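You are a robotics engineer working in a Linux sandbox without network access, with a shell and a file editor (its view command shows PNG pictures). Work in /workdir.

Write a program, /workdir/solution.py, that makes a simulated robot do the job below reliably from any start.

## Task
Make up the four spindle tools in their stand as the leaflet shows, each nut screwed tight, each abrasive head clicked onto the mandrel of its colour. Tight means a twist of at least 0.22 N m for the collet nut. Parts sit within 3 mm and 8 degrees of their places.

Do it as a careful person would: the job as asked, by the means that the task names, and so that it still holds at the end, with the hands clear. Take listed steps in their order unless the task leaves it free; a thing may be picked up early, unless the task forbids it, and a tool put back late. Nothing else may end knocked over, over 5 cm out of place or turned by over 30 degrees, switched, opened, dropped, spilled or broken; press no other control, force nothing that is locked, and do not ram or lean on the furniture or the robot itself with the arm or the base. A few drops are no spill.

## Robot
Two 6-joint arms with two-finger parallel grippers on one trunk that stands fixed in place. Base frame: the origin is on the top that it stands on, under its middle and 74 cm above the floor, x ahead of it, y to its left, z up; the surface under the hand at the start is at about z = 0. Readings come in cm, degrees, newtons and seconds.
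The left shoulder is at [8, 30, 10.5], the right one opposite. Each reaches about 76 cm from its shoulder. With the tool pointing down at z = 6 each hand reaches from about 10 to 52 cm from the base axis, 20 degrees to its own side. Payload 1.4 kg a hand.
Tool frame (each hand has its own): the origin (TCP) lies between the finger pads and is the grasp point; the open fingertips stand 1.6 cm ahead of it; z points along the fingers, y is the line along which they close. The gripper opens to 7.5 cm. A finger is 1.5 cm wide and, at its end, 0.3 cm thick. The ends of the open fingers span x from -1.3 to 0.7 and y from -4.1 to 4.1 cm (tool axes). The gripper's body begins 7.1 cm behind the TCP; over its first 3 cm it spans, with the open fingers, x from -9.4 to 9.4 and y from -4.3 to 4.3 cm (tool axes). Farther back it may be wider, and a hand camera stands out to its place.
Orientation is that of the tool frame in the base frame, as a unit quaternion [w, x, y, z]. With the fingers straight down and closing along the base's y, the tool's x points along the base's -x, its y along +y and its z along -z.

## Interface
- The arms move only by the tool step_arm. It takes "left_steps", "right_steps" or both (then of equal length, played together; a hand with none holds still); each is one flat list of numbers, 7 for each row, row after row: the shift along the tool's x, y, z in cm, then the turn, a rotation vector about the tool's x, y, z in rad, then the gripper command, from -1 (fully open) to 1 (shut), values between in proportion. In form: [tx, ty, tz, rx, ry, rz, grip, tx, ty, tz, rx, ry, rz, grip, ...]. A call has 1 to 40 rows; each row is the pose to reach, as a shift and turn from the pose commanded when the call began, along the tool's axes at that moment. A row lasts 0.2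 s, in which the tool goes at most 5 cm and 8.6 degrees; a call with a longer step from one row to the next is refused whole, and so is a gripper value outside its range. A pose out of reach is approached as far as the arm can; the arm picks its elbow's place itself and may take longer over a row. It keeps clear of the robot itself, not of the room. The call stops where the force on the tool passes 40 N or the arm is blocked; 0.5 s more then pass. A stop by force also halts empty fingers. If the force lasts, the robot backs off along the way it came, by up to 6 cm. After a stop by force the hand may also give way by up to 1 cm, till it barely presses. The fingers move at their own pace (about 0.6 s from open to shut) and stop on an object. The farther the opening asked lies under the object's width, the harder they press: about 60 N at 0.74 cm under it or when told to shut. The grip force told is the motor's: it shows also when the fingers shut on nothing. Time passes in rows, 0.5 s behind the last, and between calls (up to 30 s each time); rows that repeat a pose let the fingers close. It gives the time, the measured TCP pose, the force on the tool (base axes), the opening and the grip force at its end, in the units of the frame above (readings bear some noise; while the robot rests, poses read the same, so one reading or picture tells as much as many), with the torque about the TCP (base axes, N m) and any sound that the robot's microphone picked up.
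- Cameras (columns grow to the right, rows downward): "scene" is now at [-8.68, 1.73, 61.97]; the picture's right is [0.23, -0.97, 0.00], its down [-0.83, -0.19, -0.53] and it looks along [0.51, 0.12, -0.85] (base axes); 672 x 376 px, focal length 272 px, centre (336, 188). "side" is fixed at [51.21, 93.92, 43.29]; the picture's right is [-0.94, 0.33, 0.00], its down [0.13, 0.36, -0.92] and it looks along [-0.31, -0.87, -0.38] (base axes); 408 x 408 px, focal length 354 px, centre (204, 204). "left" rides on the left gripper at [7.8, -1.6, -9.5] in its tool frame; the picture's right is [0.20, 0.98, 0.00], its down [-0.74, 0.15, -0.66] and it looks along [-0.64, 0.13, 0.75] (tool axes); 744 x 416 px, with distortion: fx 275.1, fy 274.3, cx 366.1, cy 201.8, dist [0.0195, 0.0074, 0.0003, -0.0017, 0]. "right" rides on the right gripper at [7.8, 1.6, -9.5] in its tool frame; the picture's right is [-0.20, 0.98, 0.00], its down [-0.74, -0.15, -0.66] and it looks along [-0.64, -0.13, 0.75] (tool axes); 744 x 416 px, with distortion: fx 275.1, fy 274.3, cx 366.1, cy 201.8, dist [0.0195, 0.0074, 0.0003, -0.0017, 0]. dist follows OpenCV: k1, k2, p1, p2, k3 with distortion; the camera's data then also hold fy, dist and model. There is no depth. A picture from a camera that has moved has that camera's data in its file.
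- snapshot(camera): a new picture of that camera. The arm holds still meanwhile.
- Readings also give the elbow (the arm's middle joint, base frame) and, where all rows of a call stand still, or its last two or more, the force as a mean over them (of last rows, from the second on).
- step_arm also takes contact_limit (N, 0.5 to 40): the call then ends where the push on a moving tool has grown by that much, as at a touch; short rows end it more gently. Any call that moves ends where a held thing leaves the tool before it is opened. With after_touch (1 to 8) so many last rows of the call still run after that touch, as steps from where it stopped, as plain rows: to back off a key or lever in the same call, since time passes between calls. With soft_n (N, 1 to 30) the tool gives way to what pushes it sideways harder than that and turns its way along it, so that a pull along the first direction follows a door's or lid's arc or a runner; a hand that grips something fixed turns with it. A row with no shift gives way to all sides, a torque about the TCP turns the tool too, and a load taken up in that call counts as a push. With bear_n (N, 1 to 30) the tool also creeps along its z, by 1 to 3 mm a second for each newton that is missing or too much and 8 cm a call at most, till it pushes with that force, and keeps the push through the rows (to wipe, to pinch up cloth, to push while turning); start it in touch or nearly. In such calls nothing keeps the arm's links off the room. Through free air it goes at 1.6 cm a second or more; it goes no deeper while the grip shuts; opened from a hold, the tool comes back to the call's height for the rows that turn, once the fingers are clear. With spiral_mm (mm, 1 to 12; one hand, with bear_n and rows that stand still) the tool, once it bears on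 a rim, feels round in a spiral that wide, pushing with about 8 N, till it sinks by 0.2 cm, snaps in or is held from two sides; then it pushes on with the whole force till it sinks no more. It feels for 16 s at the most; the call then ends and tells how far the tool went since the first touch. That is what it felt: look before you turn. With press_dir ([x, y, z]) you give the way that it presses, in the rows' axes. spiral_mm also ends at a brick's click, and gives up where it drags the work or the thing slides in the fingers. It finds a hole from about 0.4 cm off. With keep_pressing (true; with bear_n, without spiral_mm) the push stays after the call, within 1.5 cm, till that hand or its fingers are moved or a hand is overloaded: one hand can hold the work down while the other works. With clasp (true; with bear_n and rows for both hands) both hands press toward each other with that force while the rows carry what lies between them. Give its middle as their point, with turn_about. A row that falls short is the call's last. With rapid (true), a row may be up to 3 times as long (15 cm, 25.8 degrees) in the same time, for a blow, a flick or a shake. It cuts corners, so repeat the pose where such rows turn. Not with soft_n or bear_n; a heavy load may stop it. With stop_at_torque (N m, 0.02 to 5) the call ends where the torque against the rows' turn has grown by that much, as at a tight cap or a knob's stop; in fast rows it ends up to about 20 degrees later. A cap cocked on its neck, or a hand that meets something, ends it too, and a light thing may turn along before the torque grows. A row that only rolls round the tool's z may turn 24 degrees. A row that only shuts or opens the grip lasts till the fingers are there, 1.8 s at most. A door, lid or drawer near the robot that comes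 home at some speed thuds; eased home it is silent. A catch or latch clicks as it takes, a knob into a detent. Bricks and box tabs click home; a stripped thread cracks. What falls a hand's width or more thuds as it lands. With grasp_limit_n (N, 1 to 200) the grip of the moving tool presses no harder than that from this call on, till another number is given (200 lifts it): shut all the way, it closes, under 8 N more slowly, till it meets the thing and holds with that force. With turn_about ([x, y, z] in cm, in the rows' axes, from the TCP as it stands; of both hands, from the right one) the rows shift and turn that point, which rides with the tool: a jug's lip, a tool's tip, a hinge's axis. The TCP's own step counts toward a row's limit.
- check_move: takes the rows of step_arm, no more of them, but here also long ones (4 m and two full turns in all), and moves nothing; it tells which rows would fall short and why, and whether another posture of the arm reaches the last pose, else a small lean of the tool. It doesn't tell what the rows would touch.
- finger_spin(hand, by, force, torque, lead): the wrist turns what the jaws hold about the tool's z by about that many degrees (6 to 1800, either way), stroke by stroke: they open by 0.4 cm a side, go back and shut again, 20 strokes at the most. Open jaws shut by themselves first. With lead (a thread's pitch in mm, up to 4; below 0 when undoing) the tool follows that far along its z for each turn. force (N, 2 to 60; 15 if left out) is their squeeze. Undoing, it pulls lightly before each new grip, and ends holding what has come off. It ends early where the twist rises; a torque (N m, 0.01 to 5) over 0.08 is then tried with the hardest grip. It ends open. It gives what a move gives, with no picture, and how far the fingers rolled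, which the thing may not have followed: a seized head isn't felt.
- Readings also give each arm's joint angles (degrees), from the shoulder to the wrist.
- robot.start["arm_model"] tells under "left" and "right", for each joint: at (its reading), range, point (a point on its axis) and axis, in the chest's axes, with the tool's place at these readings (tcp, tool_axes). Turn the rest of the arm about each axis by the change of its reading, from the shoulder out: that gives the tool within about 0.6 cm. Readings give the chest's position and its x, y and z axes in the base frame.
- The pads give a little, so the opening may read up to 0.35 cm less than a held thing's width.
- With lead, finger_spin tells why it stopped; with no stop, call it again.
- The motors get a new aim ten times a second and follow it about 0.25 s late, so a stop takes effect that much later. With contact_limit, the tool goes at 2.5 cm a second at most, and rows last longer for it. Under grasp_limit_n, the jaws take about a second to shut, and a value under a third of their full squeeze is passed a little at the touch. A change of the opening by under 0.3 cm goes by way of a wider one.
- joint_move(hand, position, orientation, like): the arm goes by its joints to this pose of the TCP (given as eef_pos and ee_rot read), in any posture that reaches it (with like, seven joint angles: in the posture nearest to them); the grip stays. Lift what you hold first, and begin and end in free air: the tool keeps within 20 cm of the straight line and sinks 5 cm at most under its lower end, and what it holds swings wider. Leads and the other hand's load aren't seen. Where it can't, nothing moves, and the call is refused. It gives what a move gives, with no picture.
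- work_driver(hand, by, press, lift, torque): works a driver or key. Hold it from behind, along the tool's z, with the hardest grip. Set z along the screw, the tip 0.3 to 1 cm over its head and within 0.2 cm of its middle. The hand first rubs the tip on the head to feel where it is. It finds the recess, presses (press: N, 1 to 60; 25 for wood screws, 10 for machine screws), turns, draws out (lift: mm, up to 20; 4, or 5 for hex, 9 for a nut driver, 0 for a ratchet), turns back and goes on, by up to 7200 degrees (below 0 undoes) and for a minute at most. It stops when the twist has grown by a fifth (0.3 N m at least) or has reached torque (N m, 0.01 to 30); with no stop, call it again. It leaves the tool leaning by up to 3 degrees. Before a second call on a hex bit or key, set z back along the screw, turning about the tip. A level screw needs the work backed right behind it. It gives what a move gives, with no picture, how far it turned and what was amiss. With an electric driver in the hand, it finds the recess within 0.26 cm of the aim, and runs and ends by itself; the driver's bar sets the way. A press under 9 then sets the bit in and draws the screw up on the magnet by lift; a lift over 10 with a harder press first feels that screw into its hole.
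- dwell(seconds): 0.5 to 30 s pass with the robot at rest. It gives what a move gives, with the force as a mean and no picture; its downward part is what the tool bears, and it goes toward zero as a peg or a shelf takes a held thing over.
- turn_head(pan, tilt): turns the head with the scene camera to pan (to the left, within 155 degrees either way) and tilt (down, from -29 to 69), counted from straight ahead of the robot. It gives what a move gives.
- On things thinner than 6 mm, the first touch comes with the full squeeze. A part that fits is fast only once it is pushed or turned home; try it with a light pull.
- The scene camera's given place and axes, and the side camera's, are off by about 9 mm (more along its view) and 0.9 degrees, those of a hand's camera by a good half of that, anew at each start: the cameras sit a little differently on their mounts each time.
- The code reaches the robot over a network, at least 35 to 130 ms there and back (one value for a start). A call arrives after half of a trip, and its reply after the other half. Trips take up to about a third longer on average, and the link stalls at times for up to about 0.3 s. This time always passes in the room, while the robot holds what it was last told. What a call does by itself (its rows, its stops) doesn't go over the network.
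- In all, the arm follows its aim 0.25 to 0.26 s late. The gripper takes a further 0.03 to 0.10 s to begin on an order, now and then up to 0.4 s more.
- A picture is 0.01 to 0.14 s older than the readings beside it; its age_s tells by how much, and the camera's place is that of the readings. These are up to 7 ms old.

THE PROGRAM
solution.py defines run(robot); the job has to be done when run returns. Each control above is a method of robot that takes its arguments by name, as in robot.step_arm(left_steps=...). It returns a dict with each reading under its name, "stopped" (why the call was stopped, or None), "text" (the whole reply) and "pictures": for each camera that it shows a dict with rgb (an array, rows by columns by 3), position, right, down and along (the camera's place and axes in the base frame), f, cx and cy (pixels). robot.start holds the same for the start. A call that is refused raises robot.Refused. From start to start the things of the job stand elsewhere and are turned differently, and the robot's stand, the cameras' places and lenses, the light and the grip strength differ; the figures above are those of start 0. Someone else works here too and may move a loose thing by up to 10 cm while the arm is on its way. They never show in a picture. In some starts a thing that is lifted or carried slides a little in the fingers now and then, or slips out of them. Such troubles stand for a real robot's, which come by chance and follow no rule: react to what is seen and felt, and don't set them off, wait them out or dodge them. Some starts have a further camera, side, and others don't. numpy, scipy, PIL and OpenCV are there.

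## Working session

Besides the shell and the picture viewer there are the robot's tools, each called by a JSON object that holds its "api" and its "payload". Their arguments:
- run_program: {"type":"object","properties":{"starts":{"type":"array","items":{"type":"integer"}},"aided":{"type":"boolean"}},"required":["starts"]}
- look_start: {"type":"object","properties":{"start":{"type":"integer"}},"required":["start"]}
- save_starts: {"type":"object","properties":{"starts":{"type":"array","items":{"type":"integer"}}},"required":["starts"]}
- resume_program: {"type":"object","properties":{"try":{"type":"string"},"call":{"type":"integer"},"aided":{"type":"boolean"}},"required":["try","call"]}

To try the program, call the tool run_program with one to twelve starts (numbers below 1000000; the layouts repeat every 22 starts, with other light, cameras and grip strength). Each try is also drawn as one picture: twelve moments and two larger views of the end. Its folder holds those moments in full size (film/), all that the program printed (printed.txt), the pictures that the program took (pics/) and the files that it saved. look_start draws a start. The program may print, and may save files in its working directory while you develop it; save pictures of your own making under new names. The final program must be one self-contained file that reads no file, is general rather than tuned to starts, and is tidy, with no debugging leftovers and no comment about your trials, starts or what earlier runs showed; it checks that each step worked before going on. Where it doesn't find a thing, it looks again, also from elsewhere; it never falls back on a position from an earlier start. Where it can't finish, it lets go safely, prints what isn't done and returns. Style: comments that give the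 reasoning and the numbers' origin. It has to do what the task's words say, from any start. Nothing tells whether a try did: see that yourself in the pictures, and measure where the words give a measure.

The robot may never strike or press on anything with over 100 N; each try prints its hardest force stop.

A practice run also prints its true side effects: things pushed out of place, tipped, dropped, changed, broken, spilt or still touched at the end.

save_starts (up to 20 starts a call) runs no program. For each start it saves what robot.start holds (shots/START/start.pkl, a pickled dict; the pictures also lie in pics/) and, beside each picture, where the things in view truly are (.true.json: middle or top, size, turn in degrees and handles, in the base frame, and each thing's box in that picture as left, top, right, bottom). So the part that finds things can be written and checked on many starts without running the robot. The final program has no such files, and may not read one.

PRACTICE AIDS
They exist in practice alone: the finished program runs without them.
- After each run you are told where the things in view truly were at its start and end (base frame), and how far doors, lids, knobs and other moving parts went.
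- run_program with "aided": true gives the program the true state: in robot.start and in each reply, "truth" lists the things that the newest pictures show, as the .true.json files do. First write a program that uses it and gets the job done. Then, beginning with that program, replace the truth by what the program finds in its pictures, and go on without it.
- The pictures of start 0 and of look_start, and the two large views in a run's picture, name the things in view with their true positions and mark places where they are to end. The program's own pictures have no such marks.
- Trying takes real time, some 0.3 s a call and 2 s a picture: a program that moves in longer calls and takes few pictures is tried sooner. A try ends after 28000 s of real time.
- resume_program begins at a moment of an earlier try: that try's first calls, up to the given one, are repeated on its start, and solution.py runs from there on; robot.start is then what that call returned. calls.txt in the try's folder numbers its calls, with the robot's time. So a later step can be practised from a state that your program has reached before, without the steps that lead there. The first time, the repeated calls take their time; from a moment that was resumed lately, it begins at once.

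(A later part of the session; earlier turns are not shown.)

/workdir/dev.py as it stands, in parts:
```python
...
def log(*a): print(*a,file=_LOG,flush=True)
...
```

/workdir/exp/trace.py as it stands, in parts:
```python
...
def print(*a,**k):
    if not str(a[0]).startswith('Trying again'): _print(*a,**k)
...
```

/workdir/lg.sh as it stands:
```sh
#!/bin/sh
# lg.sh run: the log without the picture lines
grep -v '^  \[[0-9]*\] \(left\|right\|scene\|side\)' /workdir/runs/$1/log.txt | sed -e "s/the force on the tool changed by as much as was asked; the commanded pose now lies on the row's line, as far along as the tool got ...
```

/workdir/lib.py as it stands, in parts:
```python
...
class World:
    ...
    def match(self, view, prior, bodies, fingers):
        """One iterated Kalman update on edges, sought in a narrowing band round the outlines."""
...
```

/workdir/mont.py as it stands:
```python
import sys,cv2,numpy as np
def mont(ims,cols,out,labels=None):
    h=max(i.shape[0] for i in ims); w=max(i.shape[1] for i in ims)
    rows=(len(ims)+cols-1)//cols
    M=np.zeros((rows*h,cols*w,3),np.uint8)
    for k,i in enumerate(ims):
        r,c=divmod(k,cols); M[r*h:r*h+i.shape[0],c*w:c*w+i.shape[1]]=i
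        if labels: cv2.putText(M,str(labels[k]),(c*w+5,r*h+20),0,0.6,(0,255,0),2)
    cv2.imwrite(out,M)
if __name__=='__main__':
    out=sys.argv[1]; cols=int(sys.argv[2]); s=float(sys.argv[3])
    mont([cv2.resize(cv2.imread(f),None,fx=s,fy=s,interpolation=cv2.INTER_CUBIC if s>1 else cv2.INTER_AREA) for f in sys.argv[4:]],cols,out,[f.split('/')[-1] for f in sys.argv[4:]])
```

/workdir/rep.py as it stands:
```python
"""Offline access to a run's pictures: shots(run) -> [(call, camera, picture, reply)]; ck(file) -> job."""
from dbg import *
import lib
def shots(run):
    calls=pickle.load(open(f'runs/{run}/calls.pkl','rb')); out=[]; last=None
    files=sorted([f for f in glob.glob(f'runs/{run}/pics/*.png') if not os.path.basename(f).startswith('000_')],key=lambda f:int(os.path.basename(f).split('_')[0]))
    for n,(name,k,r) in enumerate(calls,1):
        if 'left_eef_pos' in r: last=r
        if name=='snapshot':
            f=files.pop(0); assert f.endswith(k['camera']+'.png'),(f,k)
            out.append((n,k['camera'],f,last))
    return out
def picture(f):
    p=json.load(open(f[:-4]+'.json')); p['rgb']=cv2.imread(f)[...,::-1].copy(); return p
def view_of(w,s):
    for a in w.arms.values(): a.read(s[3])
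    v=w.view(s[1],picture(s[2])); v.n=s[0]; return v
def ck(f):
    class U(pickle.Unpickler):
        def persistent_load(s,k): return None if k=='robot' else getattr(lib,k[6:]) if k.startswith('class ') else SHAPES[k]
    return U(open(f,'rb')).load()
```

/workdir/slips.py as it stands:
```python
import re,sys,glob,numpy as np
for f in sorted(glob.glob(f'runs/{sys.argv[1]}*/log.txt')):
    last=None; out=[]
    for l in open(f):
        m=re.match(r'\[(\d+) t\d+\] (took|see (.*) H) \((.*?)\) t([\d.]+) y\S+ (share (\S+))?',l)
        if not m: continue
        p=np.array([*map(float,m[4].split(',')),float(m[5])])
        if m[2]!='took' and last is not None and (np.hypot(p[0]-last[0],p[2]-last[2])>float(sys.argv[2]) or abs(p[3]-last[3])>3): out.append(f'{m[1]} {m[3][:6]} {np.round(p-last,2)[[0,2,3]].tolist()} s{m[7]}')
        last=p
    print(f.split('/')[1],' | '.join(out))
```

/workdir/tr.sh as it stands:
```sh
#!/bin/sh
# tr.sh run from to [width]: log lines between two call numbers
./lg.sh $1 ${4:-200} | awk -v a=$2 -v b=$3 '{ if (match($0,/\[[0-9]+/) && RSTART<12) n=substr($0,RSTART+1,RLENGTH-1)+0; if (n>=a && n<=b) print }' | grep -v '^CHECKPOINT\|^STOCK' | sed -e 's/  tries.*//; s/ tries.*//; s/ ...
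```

```bash
cd /workdir; ./tr.sh 023_start0 170 215 170; echo ...; ./tr.sh 023_start0 850 950 170 | grep -v 'no collet\|leg collet' | head -50
```

```text
[170 t433] took (3.07,-0.00,8.21) t157.6 y-41.9 w3.13 F[1.0, 0.2, 1.3] T[0.02, 0.07, 0.02]
[172 t435] see chuck H (3.08,-0.00,8.19) t157.7 y-41.9 share 0.94 -> (27.13,27.90,2.96) t1.0 y-171.1
[174 t441] see chuck H (3.11,-0.01,8.19) t157.4 y-42.0 share 0.94 -> (32.63,9.31,7.74) t1.0 y180.0
[178 t444] see chuck H (3.11,-0.01,8.19) t157.3 y-42.1 share 0.95 -> (33.12,9.06,6.58) t0.3 y-179.5
[179 t447] press from (33.19,9.00,1.50) t0.3 y-179.5 w3.13 F[-0.4, 0.0, -1.9] T[0.01, 0.0, 0.05]
[180 t450] pressed (8, None) (33.14,8.98,1.31) t0.2 y-179.5 w3.13 F[-3.4, 1.9, 5.8] T[0.25, 0.04, 0.04]
[180 t450] INSERT chuck True (33.14,8.98,1.31) t0.2 y-179.5 seat (33.15,9.02,1.35) t0.0 y0.3 w3.13 F[-3.4, 1.9, 5.8] T[0.25, 0.04, 0.04]
[183 t453] see chuck (33.26,8.96,1.41) t0.6 y-179.0 share 0.97
[183 t453] SEATED chuck True [ 0.12 -0.06  0.06] tilt 0.6
[183 t453] leg chuck (23.29,38.86,2.24) t89.1 y89.9 left lean20 cost inf 
[183 t453] leg chuck (39.54,19.35,-0.00) t0.1 y63.8 left lean22 cost 1.1 
[185 t456] see chuck (39.56,19.33,-0.00) t0.2 y74.0 share 0.98
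[185 t456] leg chuck (39.56,19.33,-0.00) t0.2 y74.0 left lean22 cost 1.1 
[187 t460] see chuck (39.57,19.35,-0.00) t0.2 y73.8 share 0.96
[190 t465] took (3.01,-0.00,8.16) t158.2 y108.9 w3.15 F[2.4, -0.8, 0.9] T[0.01, 0.04, 0.0]
[192 t466] see chuck H (3.02,-0.01,8.07) t158.6 y108.8 share 0.92 -> (38.94,19.61,2.76) t0.7 y73.7
[194 t472] see chuck H (3.01,-0.02,8.07) t158.6 y108.7 share 0.91 -> (33.22,2.33,7.74) t1.1 y0.8
[198 t476] see chuck H (3.03,-0.03,8.09) t158.4 y108.5 share 0.92 -> (33.09,1.82,6.60) t0.4 y0.1
  [199] step_arm {'contact_limit': 9} stopped in row 2 (left hand): TOUCH ["stopped in row 2 (left hand): TOUCH"]
[199 t477] press from (32.67,2.29,6.37) t1.5 y0.2 w3.15 F[-3.5, 3.7, -8.0] T[-0.11, -0.09, -0.04]
  [200] step_arm {'bear_n': 8, 'press_dir': [0.3448152609358117, 0.004721073720688926, 0.9386586958467339], 'spiral_mm': 3} None ['the left tool went since the first touc
[200 t498] pressed (8, 3) (32.86,1.86,1.31) t3.5 y0.2 w3.13 F[-2.1, 2.8, 9.4] T[0.11, 0.13, 0.11]
[200 t498] INSERT chuck True (32.86,1.86,1.31) t3.5 y0.2 seat (33.19,1.82,1.35) t0.0 y0.3 w3.13 F[-2.1, 2.8, 9.4] T[0.11, 0.13, 0.11]
[203 t500] see chuck (33.25,1.69,1.41) t0.3 y-0.2 share 0.91
[203 t500] SEATED chuck True [ 0.06 -0.13  0.06] tilt 0.3
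[203 t500] leg chuck (23.29,38.86,2.23) t89.0 y89.9 left lean20 cost inf 
[203 t500] leg chuck (23.29,38.86,2.23) t89.0 y89.9 left lean70 cost 8.7 RELAY (25.00,-10.37,0.00) t0.0 y-90.0
[206 t515] LOSE collet (17.00,21.21,-0.00) t0.0 y-157.8
  search collet 0s (18,22,0.0) t0 g24 m3.2 s0.98 | (18,23,1.2) t86 g28 m3.7 s0.74 | (18,19,1.1) t91 g22 m2.7 s0.66
  search felt bob 0s (11,11,0.0) t0 g4 m10.5 s0.00
[206 t515] stock taken; missing {'felt bob': 1}
[206 t515] see chuck (24.18,39.32,2.49) t91.4 y-87.9 share 0.97
[206 t515] leg chuck (24.18,39.32,2.49) t91.4 y-87.9 left lean82 cost 15.5 RELAY (27.80,-2.37,1.90) t90.0 y-90.0
TROUBLE [206] no free path for the left arm
[206 t515] RESTOCK {'felt bob': 1} []
  search felt bob 1s (8,20,0.9) t23 g3 m3003811312.3 s0.08 | (14,20,1.2) t9 g5 m4559146893.6 s0.02 | (3,21,0.0) t0 g3 m3318046137.6 s0.00 | (1,-29,1.3) t78 g6 m6112844794
...
  [850] step_arm {'contact_limit': 9} None ["left hand out of reach, approached as far as the arm can: row 2 (row 2: the arm would meet the robot's body; short by 0.4 cm 
[852 t2173] leg chuck (2.60,13.78,2.30) t90.0 y-150.0 left lean58 cost 3.9 
[854 t2175] see chuck (2.87,14.92,2.31) t84.4 y-152.5 share 0.53
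[854 t2175] leg chuck (2.87,14.92,2.31) t84.4 y-152.5 left lean52 cost 2.4 
  [855] step_arm {} None ["left hand out of reach, approached as far as the arm can: row 4 (row 4: the arm would meet the robot's body; short by 2.8 cm and 6.0 degrees)"]
[856 t2178] see chuck (3.02,15.15,1.75) t80.2 y-147.4 share 0.72
[856 t2178] leg chuck (3.02,15.15,1.75) t80.2 y-147.4 left lean46 cost 3.1 
  [857] step_arm {} None ["left hand out of reach, approached as far as the arm can: row 5 (row 5: the arm would meet the robot's body; short by 0.7 cm and 3.0 degrees)"]
[858 t2182] see chuck (2.81,14.94,1.09) t73.0 y-25.2 share 0.86
[858 t2182] leg chuck (2.81,14.94,1.09) t73.0 y-25.2 left lean40 cost 2.0 
  [859] step_arm {} None ["left hand out of reach, approached as far as the arm can: row 2 (row 2: the arm would meet the robot's body; short by 0.3 cm and 4.0 degrees)"]
[860 t2184] see chuck (2.72,15.17,0.88) t75.6 y12.0 share 0.82
[860 t2184] leg chuck (2.72,15.17,0.88) t75.6 y12.0 left lean52 cost 2.4 
TROUBLE [860] there is no sure way to the chuck
[860 t2184] leg chuck (2.72,15.17,0.88) t75.6 y12.0 left lean46 cost 5.5 
[860 t2184] leg chuck (2.72,15.17,0.88) t75.6 y12.0 left lean46 cost 5.5 
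[862 t2188] see chuck (2.88,14.92,0.95) t73.0 y12.1 share 0.96
[864 t2192] see chuck (2.85,14.84,0.99) t71.8 y11.2 share 0.98
  [865] step_arm {} None ["left hand out of reach, approached as far as the arm can: row 5 (row 5: the arm would meet the robot's body; short by 0.4 cm and 0.0 degrees)"]
  [866] step_arm {} None ["left hand out of reach, approached as far as the arm can: row 1 (row 1: the arm would meet the robot's body; short by 0.8 cm and 1.0 degrees)"]
  [867] step_arm {} None ["left hand out of reach, approached as far as the arm can: row 1 (row 1: the arm would meet the robot's body; short by 0.8 cm and 1.0 degrees)"]
  [868] step_arm {} None ["left hand out of reach, approached as far as the arm can: row 1 (row 1: the arm would meet the robot's body; short by 0.8 cm and 1.0 degrees)"]
TROUBLE [870] the fingers did not shut on the chuck
[871 t2201] leg chuck (2.85,14.84,0.99) t71.8 y11.2 left lean40 cost 3.8 
[873 t2204] see chuck (2.85,14.82,0.97) t71.8 y11.2 share 0.34
[873 t2204] LOSE chuck (2.85,14.82,0.97) t71.8 y11.2
  search chuck 0s (0,8,0.0) t0 g34 m2.3 s0.26 | (1,15,2.5) t94 g45 m3.2 s0.00 | (-0,4,3.8) t103 g35 m3.3 s0.00
[873 t2204] stock taken; missing {'chuck': 1}
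TROUBLE [873] the chuck is not where it was
[873 t2204] RESTOCK {'chuck': 1} ['(2.85,14.82,0.97) t71.8 y11.2']
  search chuck 0s (0,11,0.4) t35 g68 m1.3 s0.52 | (-0,4,2.5) t101 g184 m2.4 s0.38 | (1,9,-0.0) t0 g63 m1.7 s0.15 | (-0,10,0.6) t22 g87 m2.1 s0.00 | (1,14,1.6) t81 g171 m2
[881 t2220] stock taken; missing {}
[881 t2220] leg chuck (0.03,11.02,0.44) t35.2 y-141.9 left lean58 cost 3.3 
[883 t2226] see chuck (0.03,11.02,0.44) t35.2 y-141.9 share 0.3
[883 t2226] LOSE chuck (0.03,11.02,0.44) t35.2 y-141.9
  search chuck 0s (-0,10,0.0) t0 g39 m2.8 s0.00 | (0,15,1.8) t84 g63 m3.5 s0.00 | (0,11,0.4) t35 g30 m2.3 s0.00
[883 t2226] stock taken; missing {'chuck': 1}
TROUBLE [883] the chuck is not where it was
[883 t2226] RESTOCK {'chuck': 1} ['(0.03,11.02,0.44) t35.2 y-141.9']
  search chuck 0s (-1,15,0.9) t75 g188 m3.2 s0.97 | (-1,14,1.1) t71 g136 m2.9 s0.80 | (-1,11,0.4) t23 g96 m2.7 s0.00 | (-1,10,0.3) t13 g75 m2.4 s0.00 | (-1,11,0.0) t0 g40
[891 t2249] stock taken; missing {}
[891 t2249] leg chuck (-0.81,14.54,0.88) t75.3 y-171.0 left lean20 cost inf 
[891 t2249] leg chuck (-0.81,14.54,0.88) t75.3 y-171.0 left lean20 cost inf 
TROUBLE [891] no chuck was found within reach
[891 t2249] leg chuck (-0.81,14.54,0.88) t75.3 y-171.0 left lean20 cost inf 
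[891 t2249] leg chuck (-0.81,14.54,0.88) t75.3 y-171.0 left lean20 cost inf 
TROUBLE [891] no chuck was found within reach
[891 t2249] leg chuck (-0.81,14.54,0.88) t75.3 y-171.0 left lean20 cost inf 
[891 t2249] leg chuck (-0.81,14.54,0.88) t75.3 y-171.0 left lean20 cost inf 
TROUBLE [891] no chuck was found within reach
```

View /workdir/runs/023_start0/film.png

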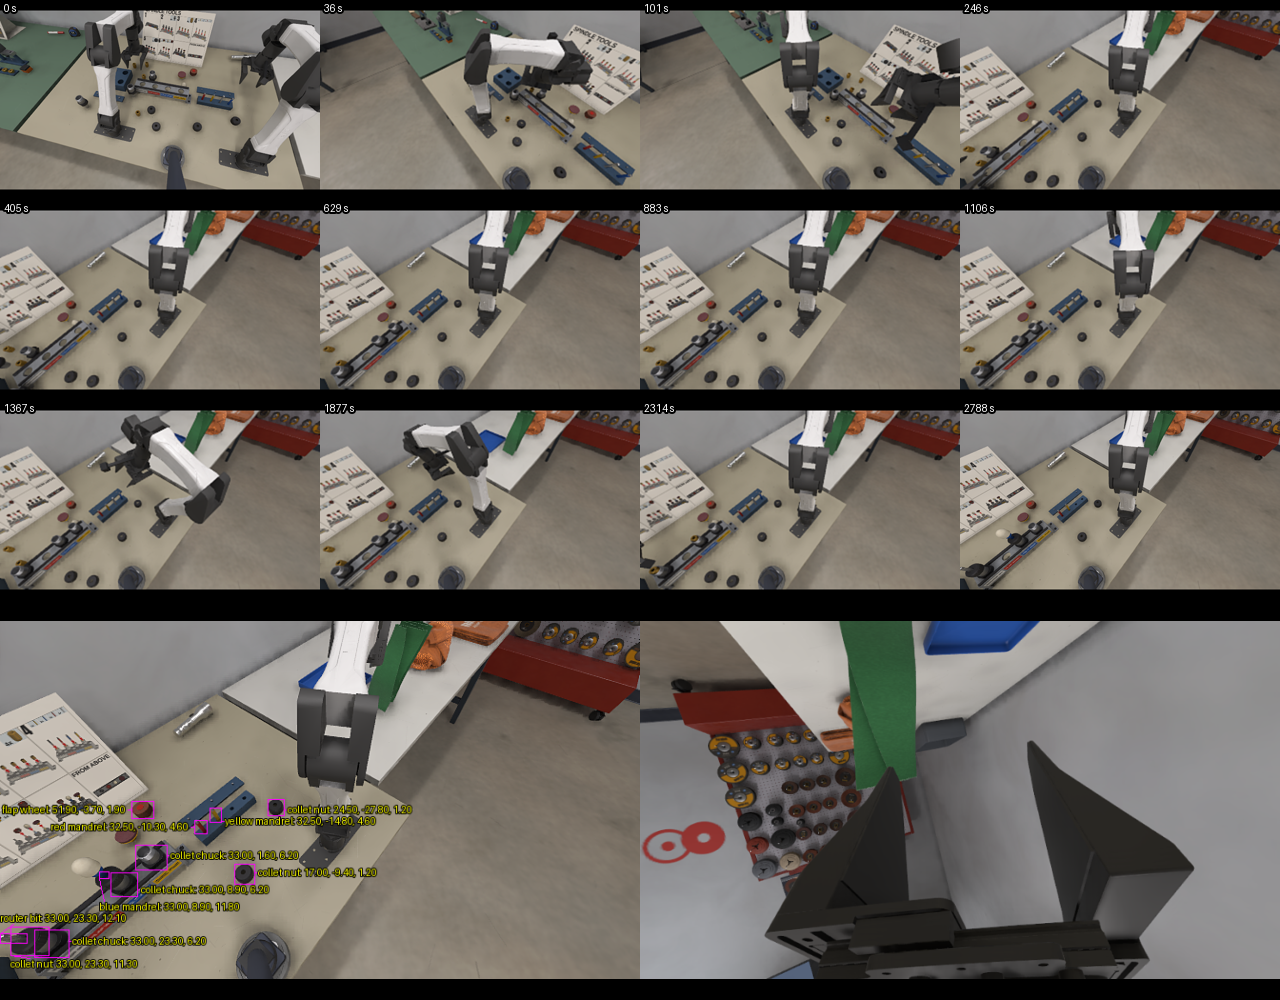

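```bash
cd /workdir && ./tr.sh 023_start0 830 851 150 | grep -v 'search\|stock' | tail -14; echo; echo START3; ./tr.sh 023_start3 1915 1929 150 | grep -v 'search\|stock taken' | tail -12;  ./tr.sh 023_start3 2000 2030 150 | grep -v 'stock taken\|search' | tail -19; echo START10;  ./tr.sh 023_start10 424 484 150 | grep -v 'search\|stock taken\|step_arm'
```

```text
[834 t2111] leg chuck (23.35,38.84,2.43) t91.4 y92.8 left lean20 cost inf 
[834 t2111] leg chuck (23.35,38.84,2.43) t91.4 y92.8 left lean88 cost 60.1 RELAY (21.40,7.78,2.30) t90.0 y150.0
[836 t2127] see chuck (23.46,38.84,2.41) t90.8 y91.8 share 0.99
[836 t2127] leg chuck (23.46,38.84,2.41) t90.8 y91.8 left lean106 cost 53.2 RELAY (2.60,13.78,2.30) t90.0 y-150.0
TROUBLE [836] no free path for the left arm
[836 t2127] leg chuck (23.46,38.84,2.41) t90.8 y91.8 left lean20 cost inf 
[836 t2127] leg chuck (23.46,38.84,2.41) t90.8 y91.8 left lean106 cost 57.2 RELAY (2.60,13.78,2.30) t90.0 y-150.0
[838 t2141] see chuck (23.42,38.90,2.36) t90.6 y92.0 share 0.99
[840 t2144] see chuck (23.20,38.52,2.41) t89.5 y91.0 share 0.99
[843 t2150] took (7.88,-0.00,-1.81) t74.1 y-99.1 w3.13 F[-1.4, 0.3, 0.3] T[-0.11, -0.08, -0.45]
[845 t2151] see chuck H (7.82,-0.01,-1.83) t73.6 y-99.3 share 0.98 -> (23.31,39.07,5.20) t90.1 y90.1
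[848 t2167] see chuck H (7.83,-0.02,-1.83) t73.5 y-99.5 share 0.94 -> (4.10,13.02,6.09) t92.3 y-142.9
  [849] step_arm {'contact_limit': 18} None ["left hand out of reach, approached as far as the arm can: row 3 (row 3: the arm would meet the robot's b
  [850] step_arm {'contact_limit': 9} None ["left hand out of reach, approached as far as the arm can: row 2 (row 2: the arm would meet the robot's bo

START3
[1915 t4570] see router bit (32.55,-19.14,0.51) t0.4 y0.2 share 0.74
[1918 t4574] took (3.64,0.00,5.08) t140.0 y97.7 w0.87 F[-2.0, 4.6, 0.0] T[0.03, 0.03, -0.05]
[1920 t4575] see router bit H (3.51,0.01,5.31) t145.9 y98.9 share 0.8 -> (32.74,-19.48,4.47) t5.8 y0.2
[1922 t4580] see router bit H (3.54,0.02,5.33) t145.2 y98.7 share 0.93 -> (32.66,23.56,12.93) t1.3 y40.3
[1924 t4582] see router bit H (3.55,0.02,5.35) t144.7 y98.6 share 0.91 -> (32.95,23.48,12.83) t0.7 y40.3
[1925 t4585] INSERT router bit True (33.07,23.40,7.63) t0.2 y40.5 seat (33.00,23.44,7.66) t0.0 y0.0 w0.87 F[1.9, 1.0, 4.2] T[-0.01, 0.03, 0.04]
[1928 t4588] see router bit (33.01,23.41,8.31) t1.0 y40.5 share 0.6
[1928 t4588] SEATED router bit False [ 0.01 -0.04  0.64] tilt 1.0
TROUBLE [1928] the router bit is not in its place
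[1928 t4588] RESTOCK {'felt bob': 1} []
[2001 t4762] see router bit (33.47,23.39,8.60) t3.0 y40.5 share 0.57
[2006 t4767] took (2.64,0.00,5.73) t152.1 y126.4 w0.84 F[-3.9, 2.0, 0.6] T[0.01, -0.02, -0.03]
[2008 t4769] see router bit H (3.58,0.03,4.89) t135.9 y120.6 share 0.75 -> (32.26,23.55,13.53) t19.1 y42.1
[2010 t4773] see router bit H (3.59,0.02,4.91) t136.2 y120.8 share 0.72 -> (32.50,23.70,13.08) t0.8 y20.5
[2014 t4776] see router bit H (3.60,0.03,4.93) t136.3 y120.9 share 0.66 -> (33.53,23.42,13.07) t1.5 y20.4
[2018 t4779] see router bit H (3.61,0.03,4.96) t136.5 y121.0 share 0.64 -> (33.23,23.46,13.03) t0.8 y20.5
[2021 t4781] see router bit H (3.61,0.03,4.96) t136.6 y121.0 share 0.69 -> (33.05,23.36,12.91) t0.6 y20.3
  [2022] step_arm {'contact_limit': 9} stopped in row 4 (left hand): TOUCH ["stopped in row 4 (left hand): TOUCH"]
[2022 t4783] press from (34.16,23.22,13.02) t3.6 y20.3 w0.84 F[-1.5, 0.4, -1.1] T[-0.01, -0.14, -0.04]
  [2023] step_arm {'bear_n': 8, 'press_dir': [0.7275697247706938, -0.03556027129163955, 0.6851114965483805], 'spiral_mm': 3} None ['the left tool went
[2023 t4806] pressed (8, 3) (36.29,22.87,6.76) t8.6 y20.4 w0.84 F[3.4, -2.8, 1.4] T[-0.04, -0.09, 0.01]
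[2023 t4806] INSERT router bit True (36.29,22.87,6.76) t8.6 y20.4 seat (32.99,23.44,7.66) t0.0 y0.0 w0.84 F[3.4, -2.8, 1.4] T[-0.04, -0.09, 0.01]
[2026 t4808] see router bit (32.99,23.44,7.66) t0.0 y20.1 share 0.44
[2026 t4808] LOSE router bit (32.99,23.44,7.66) t0.0 y20.1
[2026 t4808] SEATED router bit False [-0.   -0.01  0.  ] tilt 0.0
TROUBLE [2026] the router bit is not in its place
[2026 t4808] RESTOCK {'felt bob': 1, 'router bit': 1} ['(32.99,23.44,7.66) t0.0 y20.1']
START10
[425 t929] see router bit H (3.06,0.02,5.18) t138.8 y97.5 share 0.9 -> (33.53,23.15,12.85) t2.0 y79.6
[427 t931] see router bit H (3.04,0.02,5.20) t138.8 y97.5 share 0.91 -> (33.25,22.97,12.88) t0.3 y79.2
[428 t934] press from (33.48,23.07,7.93) t0.7 y79.6 w0.87 F[-3.6, 0.6, -1.1] T[0.02, 0.0, 0.02]
[429 t937] pressed (8, None) (33.54,22.98,7.76) t1.1 y79.4 w0.87 F[-4.4, 1.5, 11.7] T[0.0, 0.34, -0.01]
[429 t937] INSERT router bit True (33.54,22.98,7.76) t1.1 y79.4 seat (33.18,22.99,7.65) t0.0 y0.0 w0.87 F[-4.4, 1.5, 11.7] T[0.0, 0.34, -0.01]
[432 t941] see router bit (33.21,22.98,8.28) t0.5 y79.4 share 0.76
[432 t941] SEATED router bit False [ 0.03 -0.01  0.63] tilt 0.5
TROUBLE [432] the router bit is not in its place
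[432 t941] leg router bit (33.21,22.98,8.28) t0.5 y79.4 left lean28 cost 2.2 
[434 t943] see router bit (33.32,22.93,8.33) t1.4 y79.4 share 0.65
[436 t945] see router bit (33.58,22.86,8.44) t2.8 y79.4 share 0.64
[440 t950] took (2.65,-0.00,5.74) t151.7 y81.3 w0.84 F[3.6, -0.8, 1.7] T[0.01, 0.1, -0.05]
[442 t951] see router bit H (2.73,0.01,5.72) t152.5 y81.1 share 0.72 -> (33.66,22.95,13.14) t1.8 y79.3
[444 t953] see router bit H (2.78,0.02,5.67) t152.9 y81.1 share 0.74 -> (32.88,23.05,13.14) t0.4 y79.6
[448 t956] see router bit H (2.81,0.02,5.63) t153.3 y81.0 share 0.75 -> (33.12,22.96,12.99) t0.5 y79.5
[449 t959] press from (34.47,22.58,9.50) t2.9 y79.4 w0.84 F[-3.9, 0.9, -2.0] T[-0.12, -0.12, -0.07]
[450 t967] pressed (8, 3) (34.59,22.57,8.58) t4.9 y79.2 w0.84 F[-1.2, -0.2, 2.7] T[-0.07, -0.03, -0.01]
[450 t967] press from (34.59,22.57,8.58) t4.9 y79.2 w0.84 F[-1.2, -0.2, 2.7] T[-0.07, -0.03, -0.01]
[451 t970] pressed (8, None) (34.60,22.57,8.51) t5.3 y79.2 w0.84 F[-0.9, 0.4, 11.5] T[0.07, 0.22, 0.04]
[451 t970] INSERT router bit True (34.60,22.57,8.51) t5.3 y79.2 seat (33.18,22.99,7.65) t0.0 y0.0 w0.84 F[-0.9, 0.4, 11.5] T[0.07, 0.22, 0.04]
[454 t973] see router bit (33.22,22.97,8.27) t1.2 y79.3 share 0.73
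[454 t973] SEATED router bit False [ 0.05 -0.03  0.61] tilt 1.2
TROUBLE [454] the router bit is not in its place
[454 t973] leg router bit (33.22,22.97,8.27) t1.2 y79.3 left lean34 cost 2.6 
[456 t977] see router bit (33.16,23.11,8.28) t1.5 y79.2 share 0.53
[458 t979] see router bit (33.05,22.93,8.24) t0.6 y79.2 share 0.58
[461 t983] took (3.11,0.00,5.37) t145.8 y134.4 w0.9 F[2.5, -1.3, 0.0] T[-0.01, 0.03, -0.03]
[463 t984] see router bit H (3.10,0.00,5.37) t145.4 y134.3 share 0.67 -> (33.12,22.92,13.14) t1.0 y79.5
[465 t988] see router bit H (3.08,-0.00,5.37) t145.2 y134.2 share 0.72 -> (33.91,22.17,13.64) t2.2 y30.1
[469 t991] see router bit H (3.06,-0.01,5.38) t145.1 y134.2 share 0.72 -> (33.89,22.29,13.22) t1.9 y29.8
[473 t994] see router bit H (3.02,-0.02,5.40) t144.6 y134.1 share 0.81 -> (33.85,22.50,13.21) t1.3 y29.8
[477 t997] see router bit H (3.01,-0.02,5.42) t144.3 y134.0 share 0.72 -> (33.24,22.74,12.98) t0.4 y29.2
[478 t999] press from (33.92,22.02,12.86) t3.3 y29.2 w0.84 F[-0.5, -0.6, -3.0] T[-0.11, -0.12, -0.02]
[479 t1012] pressed (8, 3) (36.40,23.02,7.04) t7.3 y30.0 w0.84 F[3.5, -0.2, 1.2] T[-0.03, -0.08, 0.03]
[479 t1012] INSERT router bit True (36.40,23.02,7.04) t7.3 y30.0 seat (33.18,22.99,7.65) t0.0 y0.0 w0.84 F[3.5, -0.2, 1.2] T[-0.03, -0.08, 0.03]
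[482 t1015] see router bit (33.18,22.99,7.65) t0.0 y29.8 share 0.34
[482 t1015] LOSE router bit (33.18,22.99,7.65) t0.0 y29.8
[482 t1015] SEATED router bit False [ 0. -0.  0.] tilt 0.0
TROUBLE [482] the router bit is not in its place
[482 t1015] RESTOCK {'router bit': 1} ['(33.18,22.99,7.65) t0.0 y29.8']
```

```bash
cd /workdir && python - <<'EOF'
import glob,cv2
from mont import mont
L=[('023_start0',206),('023_start10',432),('023_start10',363),('023_start4',302)]
mont([cv2.resize(cv2.imread(glob.glob(f'runs/{r}/o{c:04d}_*.jpg')[0]),None,fx=.7,fy=.7,interpolation=cv2.INTER_AREA) for r,c in L],2,'tmp/a.png',[f'{r} {c}' for r,c in L])
EOF
```

```text
(no output)
```

View /workdir/tmp/a.png

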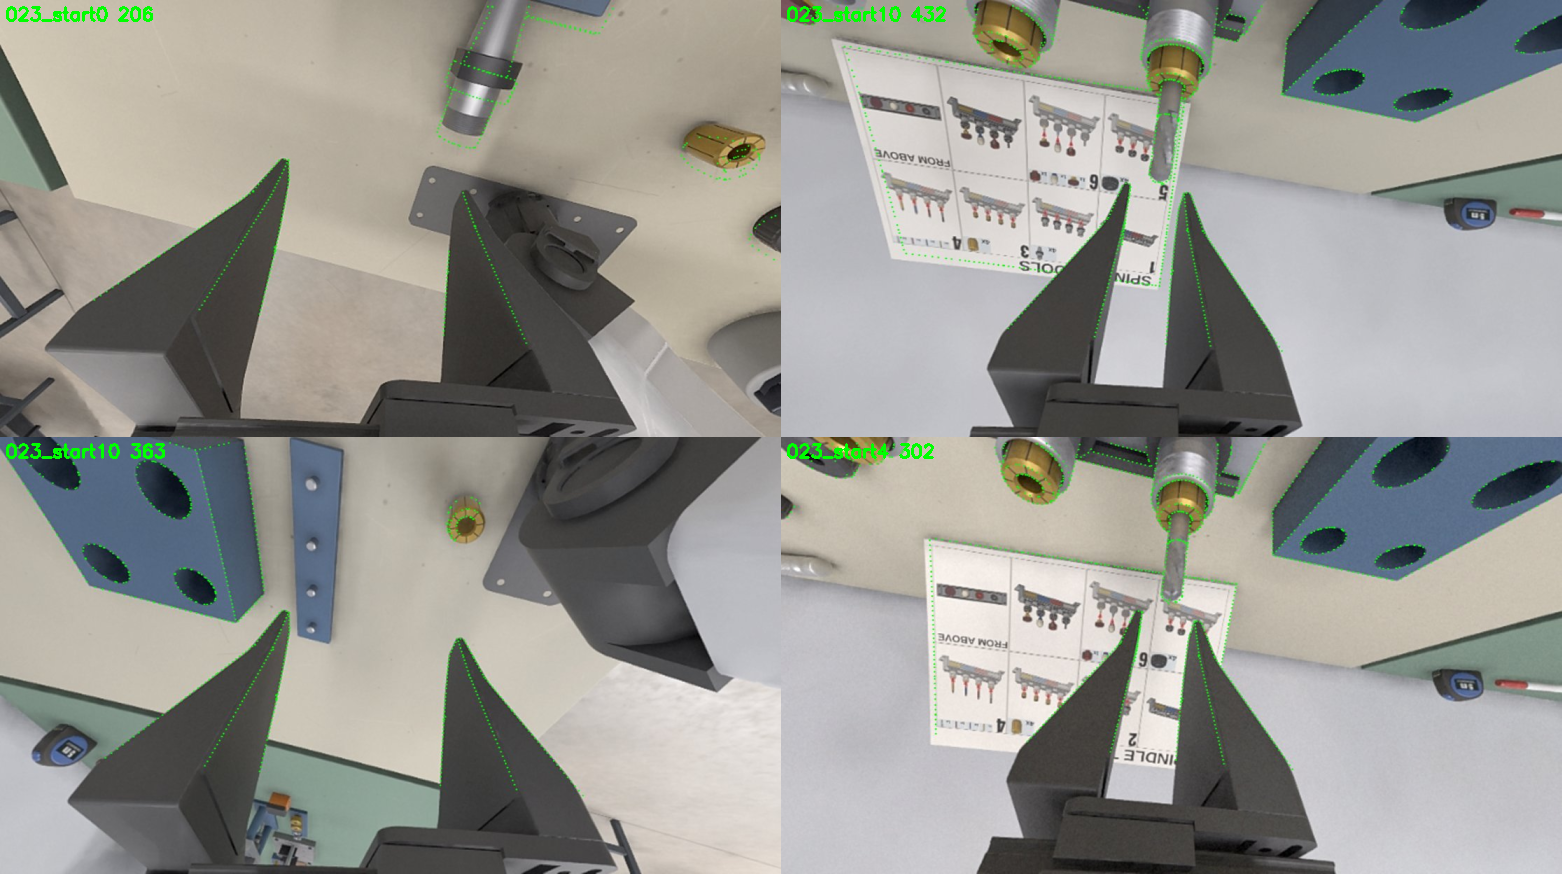

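```bash
cd /workdir && cat > ins.py <<'EOF'
import re,sys,glob,numpy as np
P=lambda s:np.array([*map(float,s.split(','))])
for f in sorted(glob.glob(f'runs/{sys.argv[1]}*/log.txt')):
    pr=[]; out=[]
    for l in open(f):
        m=re.match(r'\[(\d+) t\d+\] press from \((.*?)\)',l)
        if m: pr.append(P(m[2]))
        m=re.match(r'\[(\d+) t\d+\] INSERT (.*) (True|False) \((.*?)\).*seat \((.*?)\)',l)
        if m:
            seat=P(m[5]); d=P(m[4])-seat
            if m[3]=='False' or np.hypot(*d[:2])>.5 or (pr and pr[0][2]-seat[2]>.8): out.append(f"{m[1]} {m[2][:7]} from{np.round(pr[0]-seat,1).tolist() if pr else ''} to{np.round(d,1).tolist()}{'' if m[3]=='True' else ' FALSE'}".replace(', ',','))
            pr=[]
    print(f.split('/')[1][4:],' | '.join(out))
EOF
python ins.py 023; python slips.py 023 .35 | cut -c1-700; grep -h SEATED runs/023*/log.txt | awk '{k=$4; z=$0; sub(/.*\[ */,"",z); sub(/\].*/,"",z); split(z,a," "); A[k]=A[k] " " a[3]} END{for(k in A) print k,A[k]}'
```

```text
start0 200 chuck from[-0.5,0.5,5.0] to[-0.3,0.0,-0.0]
start1 86 chuck from[-0.6,0.8,4.6] to[0.0,-0.1,-0.2]
start10 265 chuck from[-0.1,0.1,3.9] to[0.1,-0.2,-0.1] | 451 router  from[1.3,-0.4,1.8] to[1.4,-0.4,0.9] | 479 router  from[0.7,-1.0,5.2] to[3.2,0.0,-0.6] | 579 yellow  from[0.1,0.1,4.2] to[-0.0,0.3,-0.1] | 810 disc pa from[-0.0,-0.0,0.5] to[0.3,0.5,-0.4]
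start2 299 router  from[0.1,0.1,4.7] to[0.1,0.1,0.0] | 345 blue ma from[-0.1,0.1,4.3] to[0.1,0.3,-0.2] | 475 nut from[-0.0,-0.0,2.0] to[-0.1,0.2,-0.2] | 647 nut from[0.0,-0.1,2.1] to[0.1,0.2,-0.2]
start3 2023 router  from[1.2,-0.2,5.4] to[3.3,-0.6,-0.9] | 2126 blue ma from[0.1,0.1,5.2] to[-0.0,0.3,-0.2] | 2148 yellow  from[-0.1,0.1,5.0] to[-0.1,0.2,-0.1] | 3754 disc pa from[0.2,-0.3,1.0] to[0.1,-0.5,0.9] FALSE | 5238 felt bo from[-0.1,-0.1,1.6] to[0.0,0.4,-0.1]
start4 680 nut from[0.0,-0.1,5.4] to[0.1,0.2,-0.2]
start5 221 chuck from[0.4,-0.0,0.8] to[2.3,-0.1,0.6] FALSE | 240 chuck from[0.3,0.2,0.7] to[1.9,-0.1,0.5] FALSE | 256 chuck from[0.2,-0.1,0.6] to[1.9,-0.2,0.5] FALSE
start8 562 nut from[0.0,-0.2,5.3] to[-0.0,0.3,-0.2] | 764 felt bo from[0.1,0.2,0.4] to[1.7,3.5,-0.3] FALSE | 780 felt bo from[-0.0,0.0,1.4] to[1.3,2.4,-0.2] FALSE | 791 felt bo from[0.1,0.1,0.1] to[1.3,2.3,-0.1] | 812 disc pa from[-0.0,-0.0,0.9] to[0.0,0.1,-0.1]
023_start0 959 router [-0.11, 0.26, 5.9] s0.98
023_start1 
023_start10 253 chuck [-2.31, 0.99, 21.0] s0.96 | 425 router [-0.36, 0.13, -1.6] s0.9
023_start2 292 router [-0.21, -0.03, 3.4] s0.81 | 788 felt b [-1.6, 0.26, 26.8] s0.81
023_start3 1920 router [-0.13, 0.23, 5.9] s0.8 | 2008 router [0.94, -0.84, -16.2] s0.75
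023_start4 232 collet [0.43, 0.26, 3.4] s0.89 | 311 router [0.2, 0.51, 0.6] s0.93
023_start5 
023_start8 300 router [-0.26, 0.08, 4.5] s0.86
nut  -0.02 -0.04 -0.07 0.07 -0.02 -0.04 -0.09 -0.09 -0.06 -0.05 -0.01 -0.04 0.04 -0.05 -0.01 -0.03 -0.03 -0.05 -0.05 0.01
red  -0.06 -0.02 0.01 -0.02
felt  -0.15 -0.1 -0.08 -0.09 0.06
router  -0.03 -0.07 0.63 0.61 0. -0.06 0.64 0. 0.46 0.17 -0.08
yellow  0.02 -0.02 -0. 0.07 0.07 0.01
collet  -0. 0. -0.01 0.03 -0.01 -0.02 0.03 -0. 0.08 0. -0. 0. 0. 0.02 0.04 0. 0.01 0.04 -0.01 -0.02 -0. -0.02
chuck  -0.01 0.06 0.06 0.03 0.04 0.06 0.01 0.06 0.01 0.06 0.03 0.07 0.06 -0.01 -0. 0.09 0.05 0.06 -0. 0.06 0.01 -0.02 0.01 -0.03 -0.01 0.01 0.02 0.03 -0.03
disc  -0.11 -0.01 -0.14 -0.12 -0.1 -0.07
flap  -0.16 -0.23 -0.15 -0.15
blue  -0.03 -0. -0.01 0.02 -0.
```

```bash
cd /workdir && python - <<'EOF'
from rep import *
ims=[];lab=[]
for run,calls in (('023_start10',(425,432,444,465)),('023_start3',(1924,1928,2010,2021))):
    for s in shots(run):
        if s[0] in calls:
            I=cv2.imread(s[2])[0:230,270:470]; ims.append(cv2.resize(I,None,fx=2,fy=2,interpolation=cv2.INTER_CUBIC)); lab.append(s[0])
mont(ims,4,'tmp/a.png',lab)
EOF
```

```text
(no output)
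```

View /workdir/tmp/a.png

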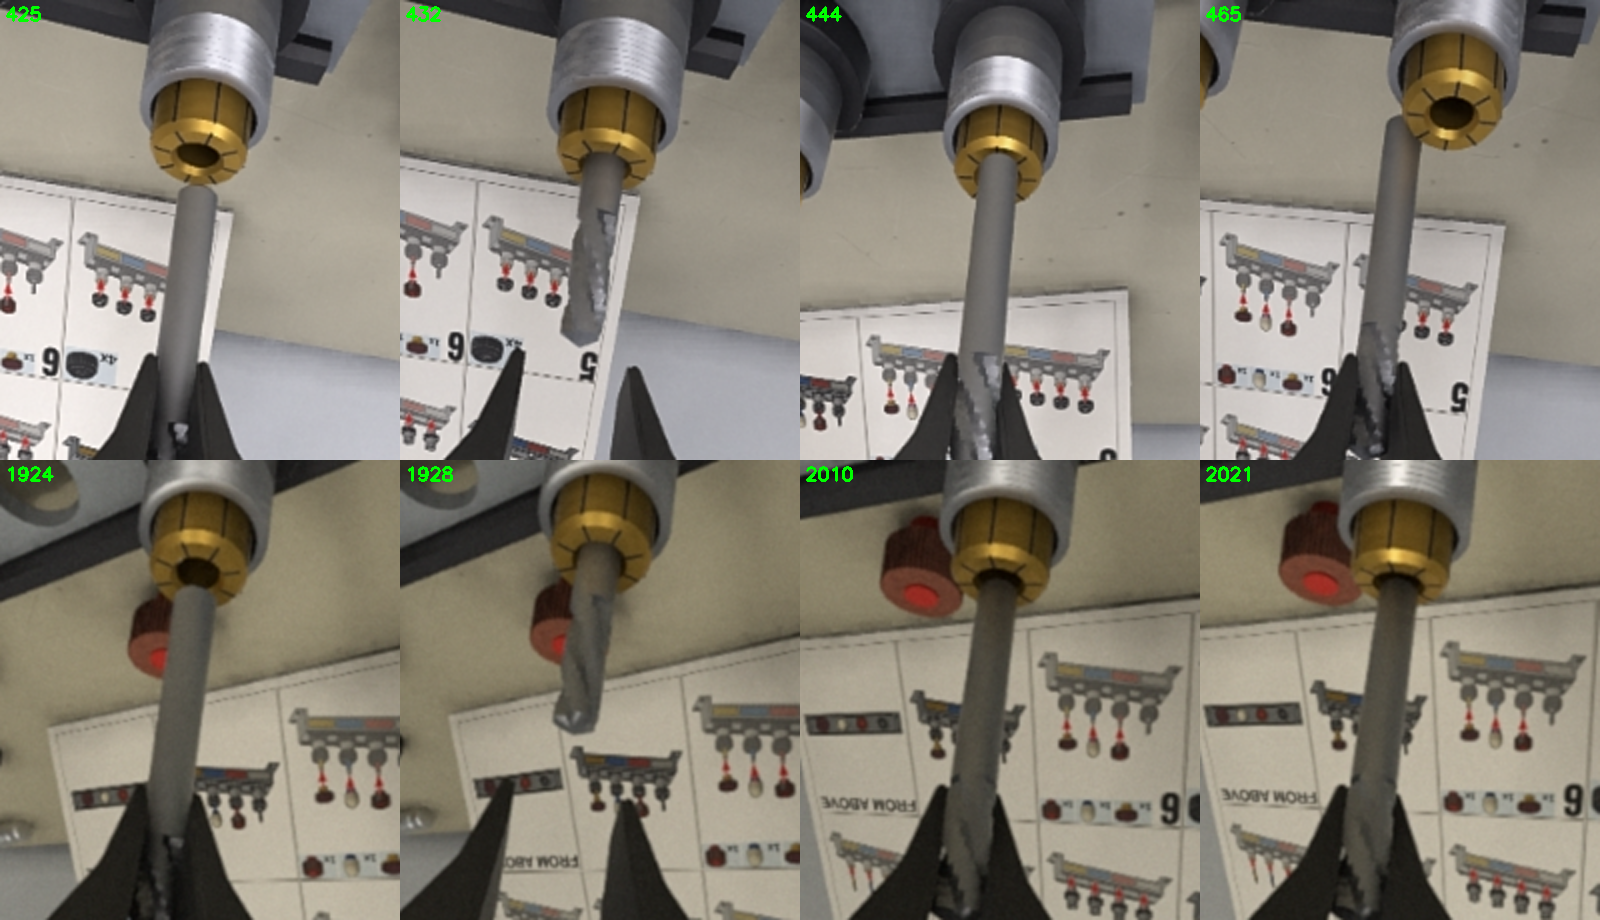

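```bash
cd /workdir && ./tr.sh 023_start8 752 800 190 | grep -v 'stock taken' | cut -c1-170; echo; echo START5; ./tr.sh 023_start5 160 222 150 | grep -v 'stock taken\|step_arm'
```

```text
[753 t1408] see felt bob H (1.56,0.00,2.64) t138.6 y105.2 share 0.59 -> (32.74,13.96,18.07) t0.4 y130.0
[757 t1414] see felt bob H (1.55,0.00,2.65) t138.5 y105.2 share 0.59 -> (32.88,14.10,16.79) t0.4 y130.2
[761 t1419] see felt bob H (1.55,0.00,2.66) t138.4 y105.2 share 0.58 -> (32.81,14.00,16.76) t0.1 y130.2
[762 t1424] press from (32.96,14.14,15.20) t0.6 y130.1 w3.0 F[2.0, 2.3, 8.8] T[-0.17, 0.08, 0.01]
[763 t1426] pressed (20, None) (34.43,16.78,14.86) t9.0 y130.4 w3.0 F[0.3, -1.9, 14.2] T[-0.12, 0.04, -0.03]
[763 t1426] press from (34.43,16.78,14.86) t9.0 y130.4 w3.0 F[0.3, -1.9, 14.2] T[-0.12, 0.04, -0.03]
[764 t1429] pressed (20, None) (34.55,17.48,14.55) t11.6 y131.0 w3.0 F[-2.8, -4.5, 18.7] T[-0.17, 0.04, -0.05]
[764 t1429] INSERT felt bob False (34.55,17.48,14.55) t11.6 y131.0 seat (32.89,13.96,14.84) t0.0 y0.0 w3.0 F[-2.8, -4.5, 18.7] T[-0.17, 0.04, -0.05]
[769 t1433] see felt bob H (1.56,0.00,2.66) t138.3 y105.2 share 0.57 -> (32.65,13.71,16.55) t1.0 y130.6
[773 t1439] see felt bob H (1.56,0.00,2.67) t138.2 y105.1 share 0.58 -> (32.75,13.86,16.74) t0.3 y130.5
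[777 t1444] see felt bob H (1.56,0.00,2.67) t138.1 y105.1 share 0.59 -> (32.88,14.09,16.66) t0.1 y130.6
  [778] step_arm {'contact_limit': 9} stopped in row 2 (right hand): TOUCH ["stopped in row 2 (right hand): TOUCH"]
[778 t1448] press from (32.88,14.01,16.27) t0.3 y130.6 w3.0 F[-4.4, -5.6, -4.6] T[0.04, -0.02, 0.0]
  [779] step_arm {'bear_n': 20, 'press_dir': [0.6636481368097987, -0.0003270933574318393, 0.7480448138439423], 'spiral_mm': 3} None ['the right tool went since the first 
[779 t1454] pressed (20, 3) (33.48,15.11,14.94) t4.9 y130.9 w3.0 F[-4.0, -5.0, 8.5] T[-0.02, -0.01, -0.03]
[779 t1454] press from (33.48,15.11,14.94) t4.9 y130.9 w3.0 F[-4.0, -5.0, 8.5] T[-0.02, -0.01, -0.03]
[780 t1457] pressed (20, None) (34.20,16.38,14.66) t9.7 y131.2 w3.0 F[-1.2, -2.4, 17.9] T[-0.3, 0.17, 0.02]
[780 t1457] INSERT felt bob False (34.20,16.38,14.66) t9.7 y131.2 seat (32.89,13.96,14.84) t0.0 y0.0 w3.0 F[-1.2, -2.4, 17.9] T[-0.3, 0.17, 0.02]
[785 t1461] see felt bob H (1.56,0.00,2.66) t138.1 y105.1 share 0.58 -> (32.73,13.71,16.63) t0.5 y130.6
[789 t1466] see felt bob H (1.57,0.00,2.66) t138.0 y105.1 share 0.58 -> (32.90,14.00,16.60) t0.1 y130.5
[790 t1470] press from (32.95,14.11,14.93) t0.5 y130.6 w3.0 F[2.9, 2.7, 7.1] T[-0.2, 0.11, 0.02]
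  [791] step_arm {'bear_n': 20, 'press_dir': [0.6750445187836389, 0.00039738162555042633, 0.7377768902236024]} None ['heard: snap']
[791 t1473] pressed (20, None) (34.18,16.27,14.70) t7.8 y130.9 w3.0 F[-2.0, -3.0, 17.4] T[-0.43, 0.17, -0.08]
[791 t1473] INSERT felt bob True (34.18,16.27,14.70) t7.8 y130.9 seat (32.89,13.96,14.84) t0.0 y0.0 w3.0 F[-2.0, -3.0, 17.4] T[-0.43, 0.17, -0.08]
[794 t1475] see felt bob (32.89,13.93,14.90) t1.0 y130.7 share 0.69
[794 t1475] SEATED felt bob True [-0.   -0.04  0.06] tilt 1.0
[794 t1475] leg disc pad (15.19,-0.71,-0.01) t0.0 y142.0 left lean28 cost 1.2 
TROUBLE [794] no free path for the right arm
[794 t1475] leg disc pad (15.19,-0.71,-0.01) t0.0 y142.0 left lean28 cost 1.2 
TROUBLE [794] no free path for the right arm
[794 t1475] leg disc pad (15.19,-0.71,-0.01) t0.0 y142.0 right lean34 cost 1.3 
[796 t1481] see disc pad (15.18,-0.74,-0.01) t0.0 y142.0 share 0.73
[798 t1484] see disc pad (15.28,-0.88,-0.01) t0.1 y142.0 share 0.75

START5
[161 t332] see chuck (20.90,-13.62,-0.00) t0.3 y131.8 share 0.91
[161 t332] leg chuck (20.90,-13.62,-0.00) t0.3 y131.8 right lean22 cost 1.3 
[163 t337] see chuck (20.92,-13.62,-0.01) t0.4 y131.5 share 0.88
[168 t344] took (3.07,-0.00,8.23) t158.0 y147.9 w3.14 F[-1.6, -2.3, 0.1] T[0.1, -0.05, 0.06]
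[170 t345] see chuck H (3.02,-0.00,8.27) t157.8 y147.9 share 0.88 -> (20.70,-14.10,2.90) t1.1 y131.4
TROUBLE [171] the chuck slipped out of the fingers
[171 t349] LOSE chuck (24.53,-24.86,8.97) t16.0 y134.3
[171 t349] RESTOCK {'chuck': 1} ['(24.53,-24.86,8.97) t16.0 y134.3']
  search chuck 1s (20,-35,2.0) t91 g324 m2.7 s0.43 | (20,-35,2.4) t97 g190 m1.6 s0.34 | (20,-31,9.6) t176 g138 m1.9 s0.20 | (19,-30,9.6) t177 g147 m1.
  search chuck 1s (19,-24,1.8) t90 g904 m3.4 s0.77 | (20,-35,2.5) t96 g704 m2.7 s0.42 | (20,-30,9.6) t171 g355 m1.9 s0.20 | (20,-29,9.8) t175 g250 m1.
[196 t417] leg chuck (18.71,-23.84,1.77) t90.2 y34.9 right lean58 cost 3.1 
[198 t422] see chuck (18.64,-23.76,1.88) t91.3 y5.2 share 0.9
[198 t422] leg chuck (18.64,-23.76,1.88) t91.3 y5.2 right lean58 cost 3.2 
[200 t426] see chuck (18.57,-23.81,1.77) t90.2 y-173.1 share 0.82
[200 t426] leg chuck (18.57,-23.81,1.77) t90.2 y-173.1 right lean58 cost 4.2 
[202 t428] see chuck (18.58,-23.80,1.77) t89.5 y-170.6 share 0.81
[202 t428] leg chuck (18.58,-23.80,1.77) t89.5 y-170.6 right lean58 cost 3.0 
[204 t431] see chuck (18.57,-23.77,1.72) t89.7 y-171.5 share 0.81
[207 t436] took (6.85,-0.00,4.91) t122.4 y-162.9 w3.14 F[-2.3, 2.7, 0.2] T[-0.05, -0.18, 0.01]
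[209 t437] see chuck H (6.90,-0.00,4.83) t122.3 y-162.7 share 0.94 -> (18.81,-24.80,3.42) t85.8 y-148.5
[211 t446] see chuck H (6.93,0.00,4.77) t121.6 y-162.4 share 0.97 -> (30.95,-28.09,7.23) t6.7 y-1.9
[214 t448] see chuck H (6.95,0.01,4.74) t121.4 y-162.3 share 0.95 -> (33.02,-28.36,6.65) t0.2 y-0.1
[215 t451] press from (33.47,-28.46,2.10) t0.3 y-0.1 w3.12 F[0.9, 2.0, -2.3] T[0.0, -0.17, -0.02]
[216 t454] pressed (8, None) (33.72,-28.38,1.90) t1.0 y0.1 w3.12 F[-7.1, 0.8, 0.8] T[-0.05, 0.05, -0.03]
[216 t454] press from (33.72,-28.38,1.90) t1.0 y0.1 w3.12 F[-7.1, 0.8, 0.8] T[-0.05, 0.05, -0.03]
[217 t456] pressed (8, None) (34.18,-28.33,2.03) t2.0 y0.2 w3.14 F[-4.2, -0.3, 1.7] T[-0.03, -0.02, -0.02]
[221 t463] INSERT chuck False (35.39,-28.55,1.93) t6.1 y-16.2 seat (33.06,-28.42,1.35) t0.0 y-0.3 w3.08 F[-6.5, -3.0, 6.6] T[-0.14, 0.12, 0.06]
```

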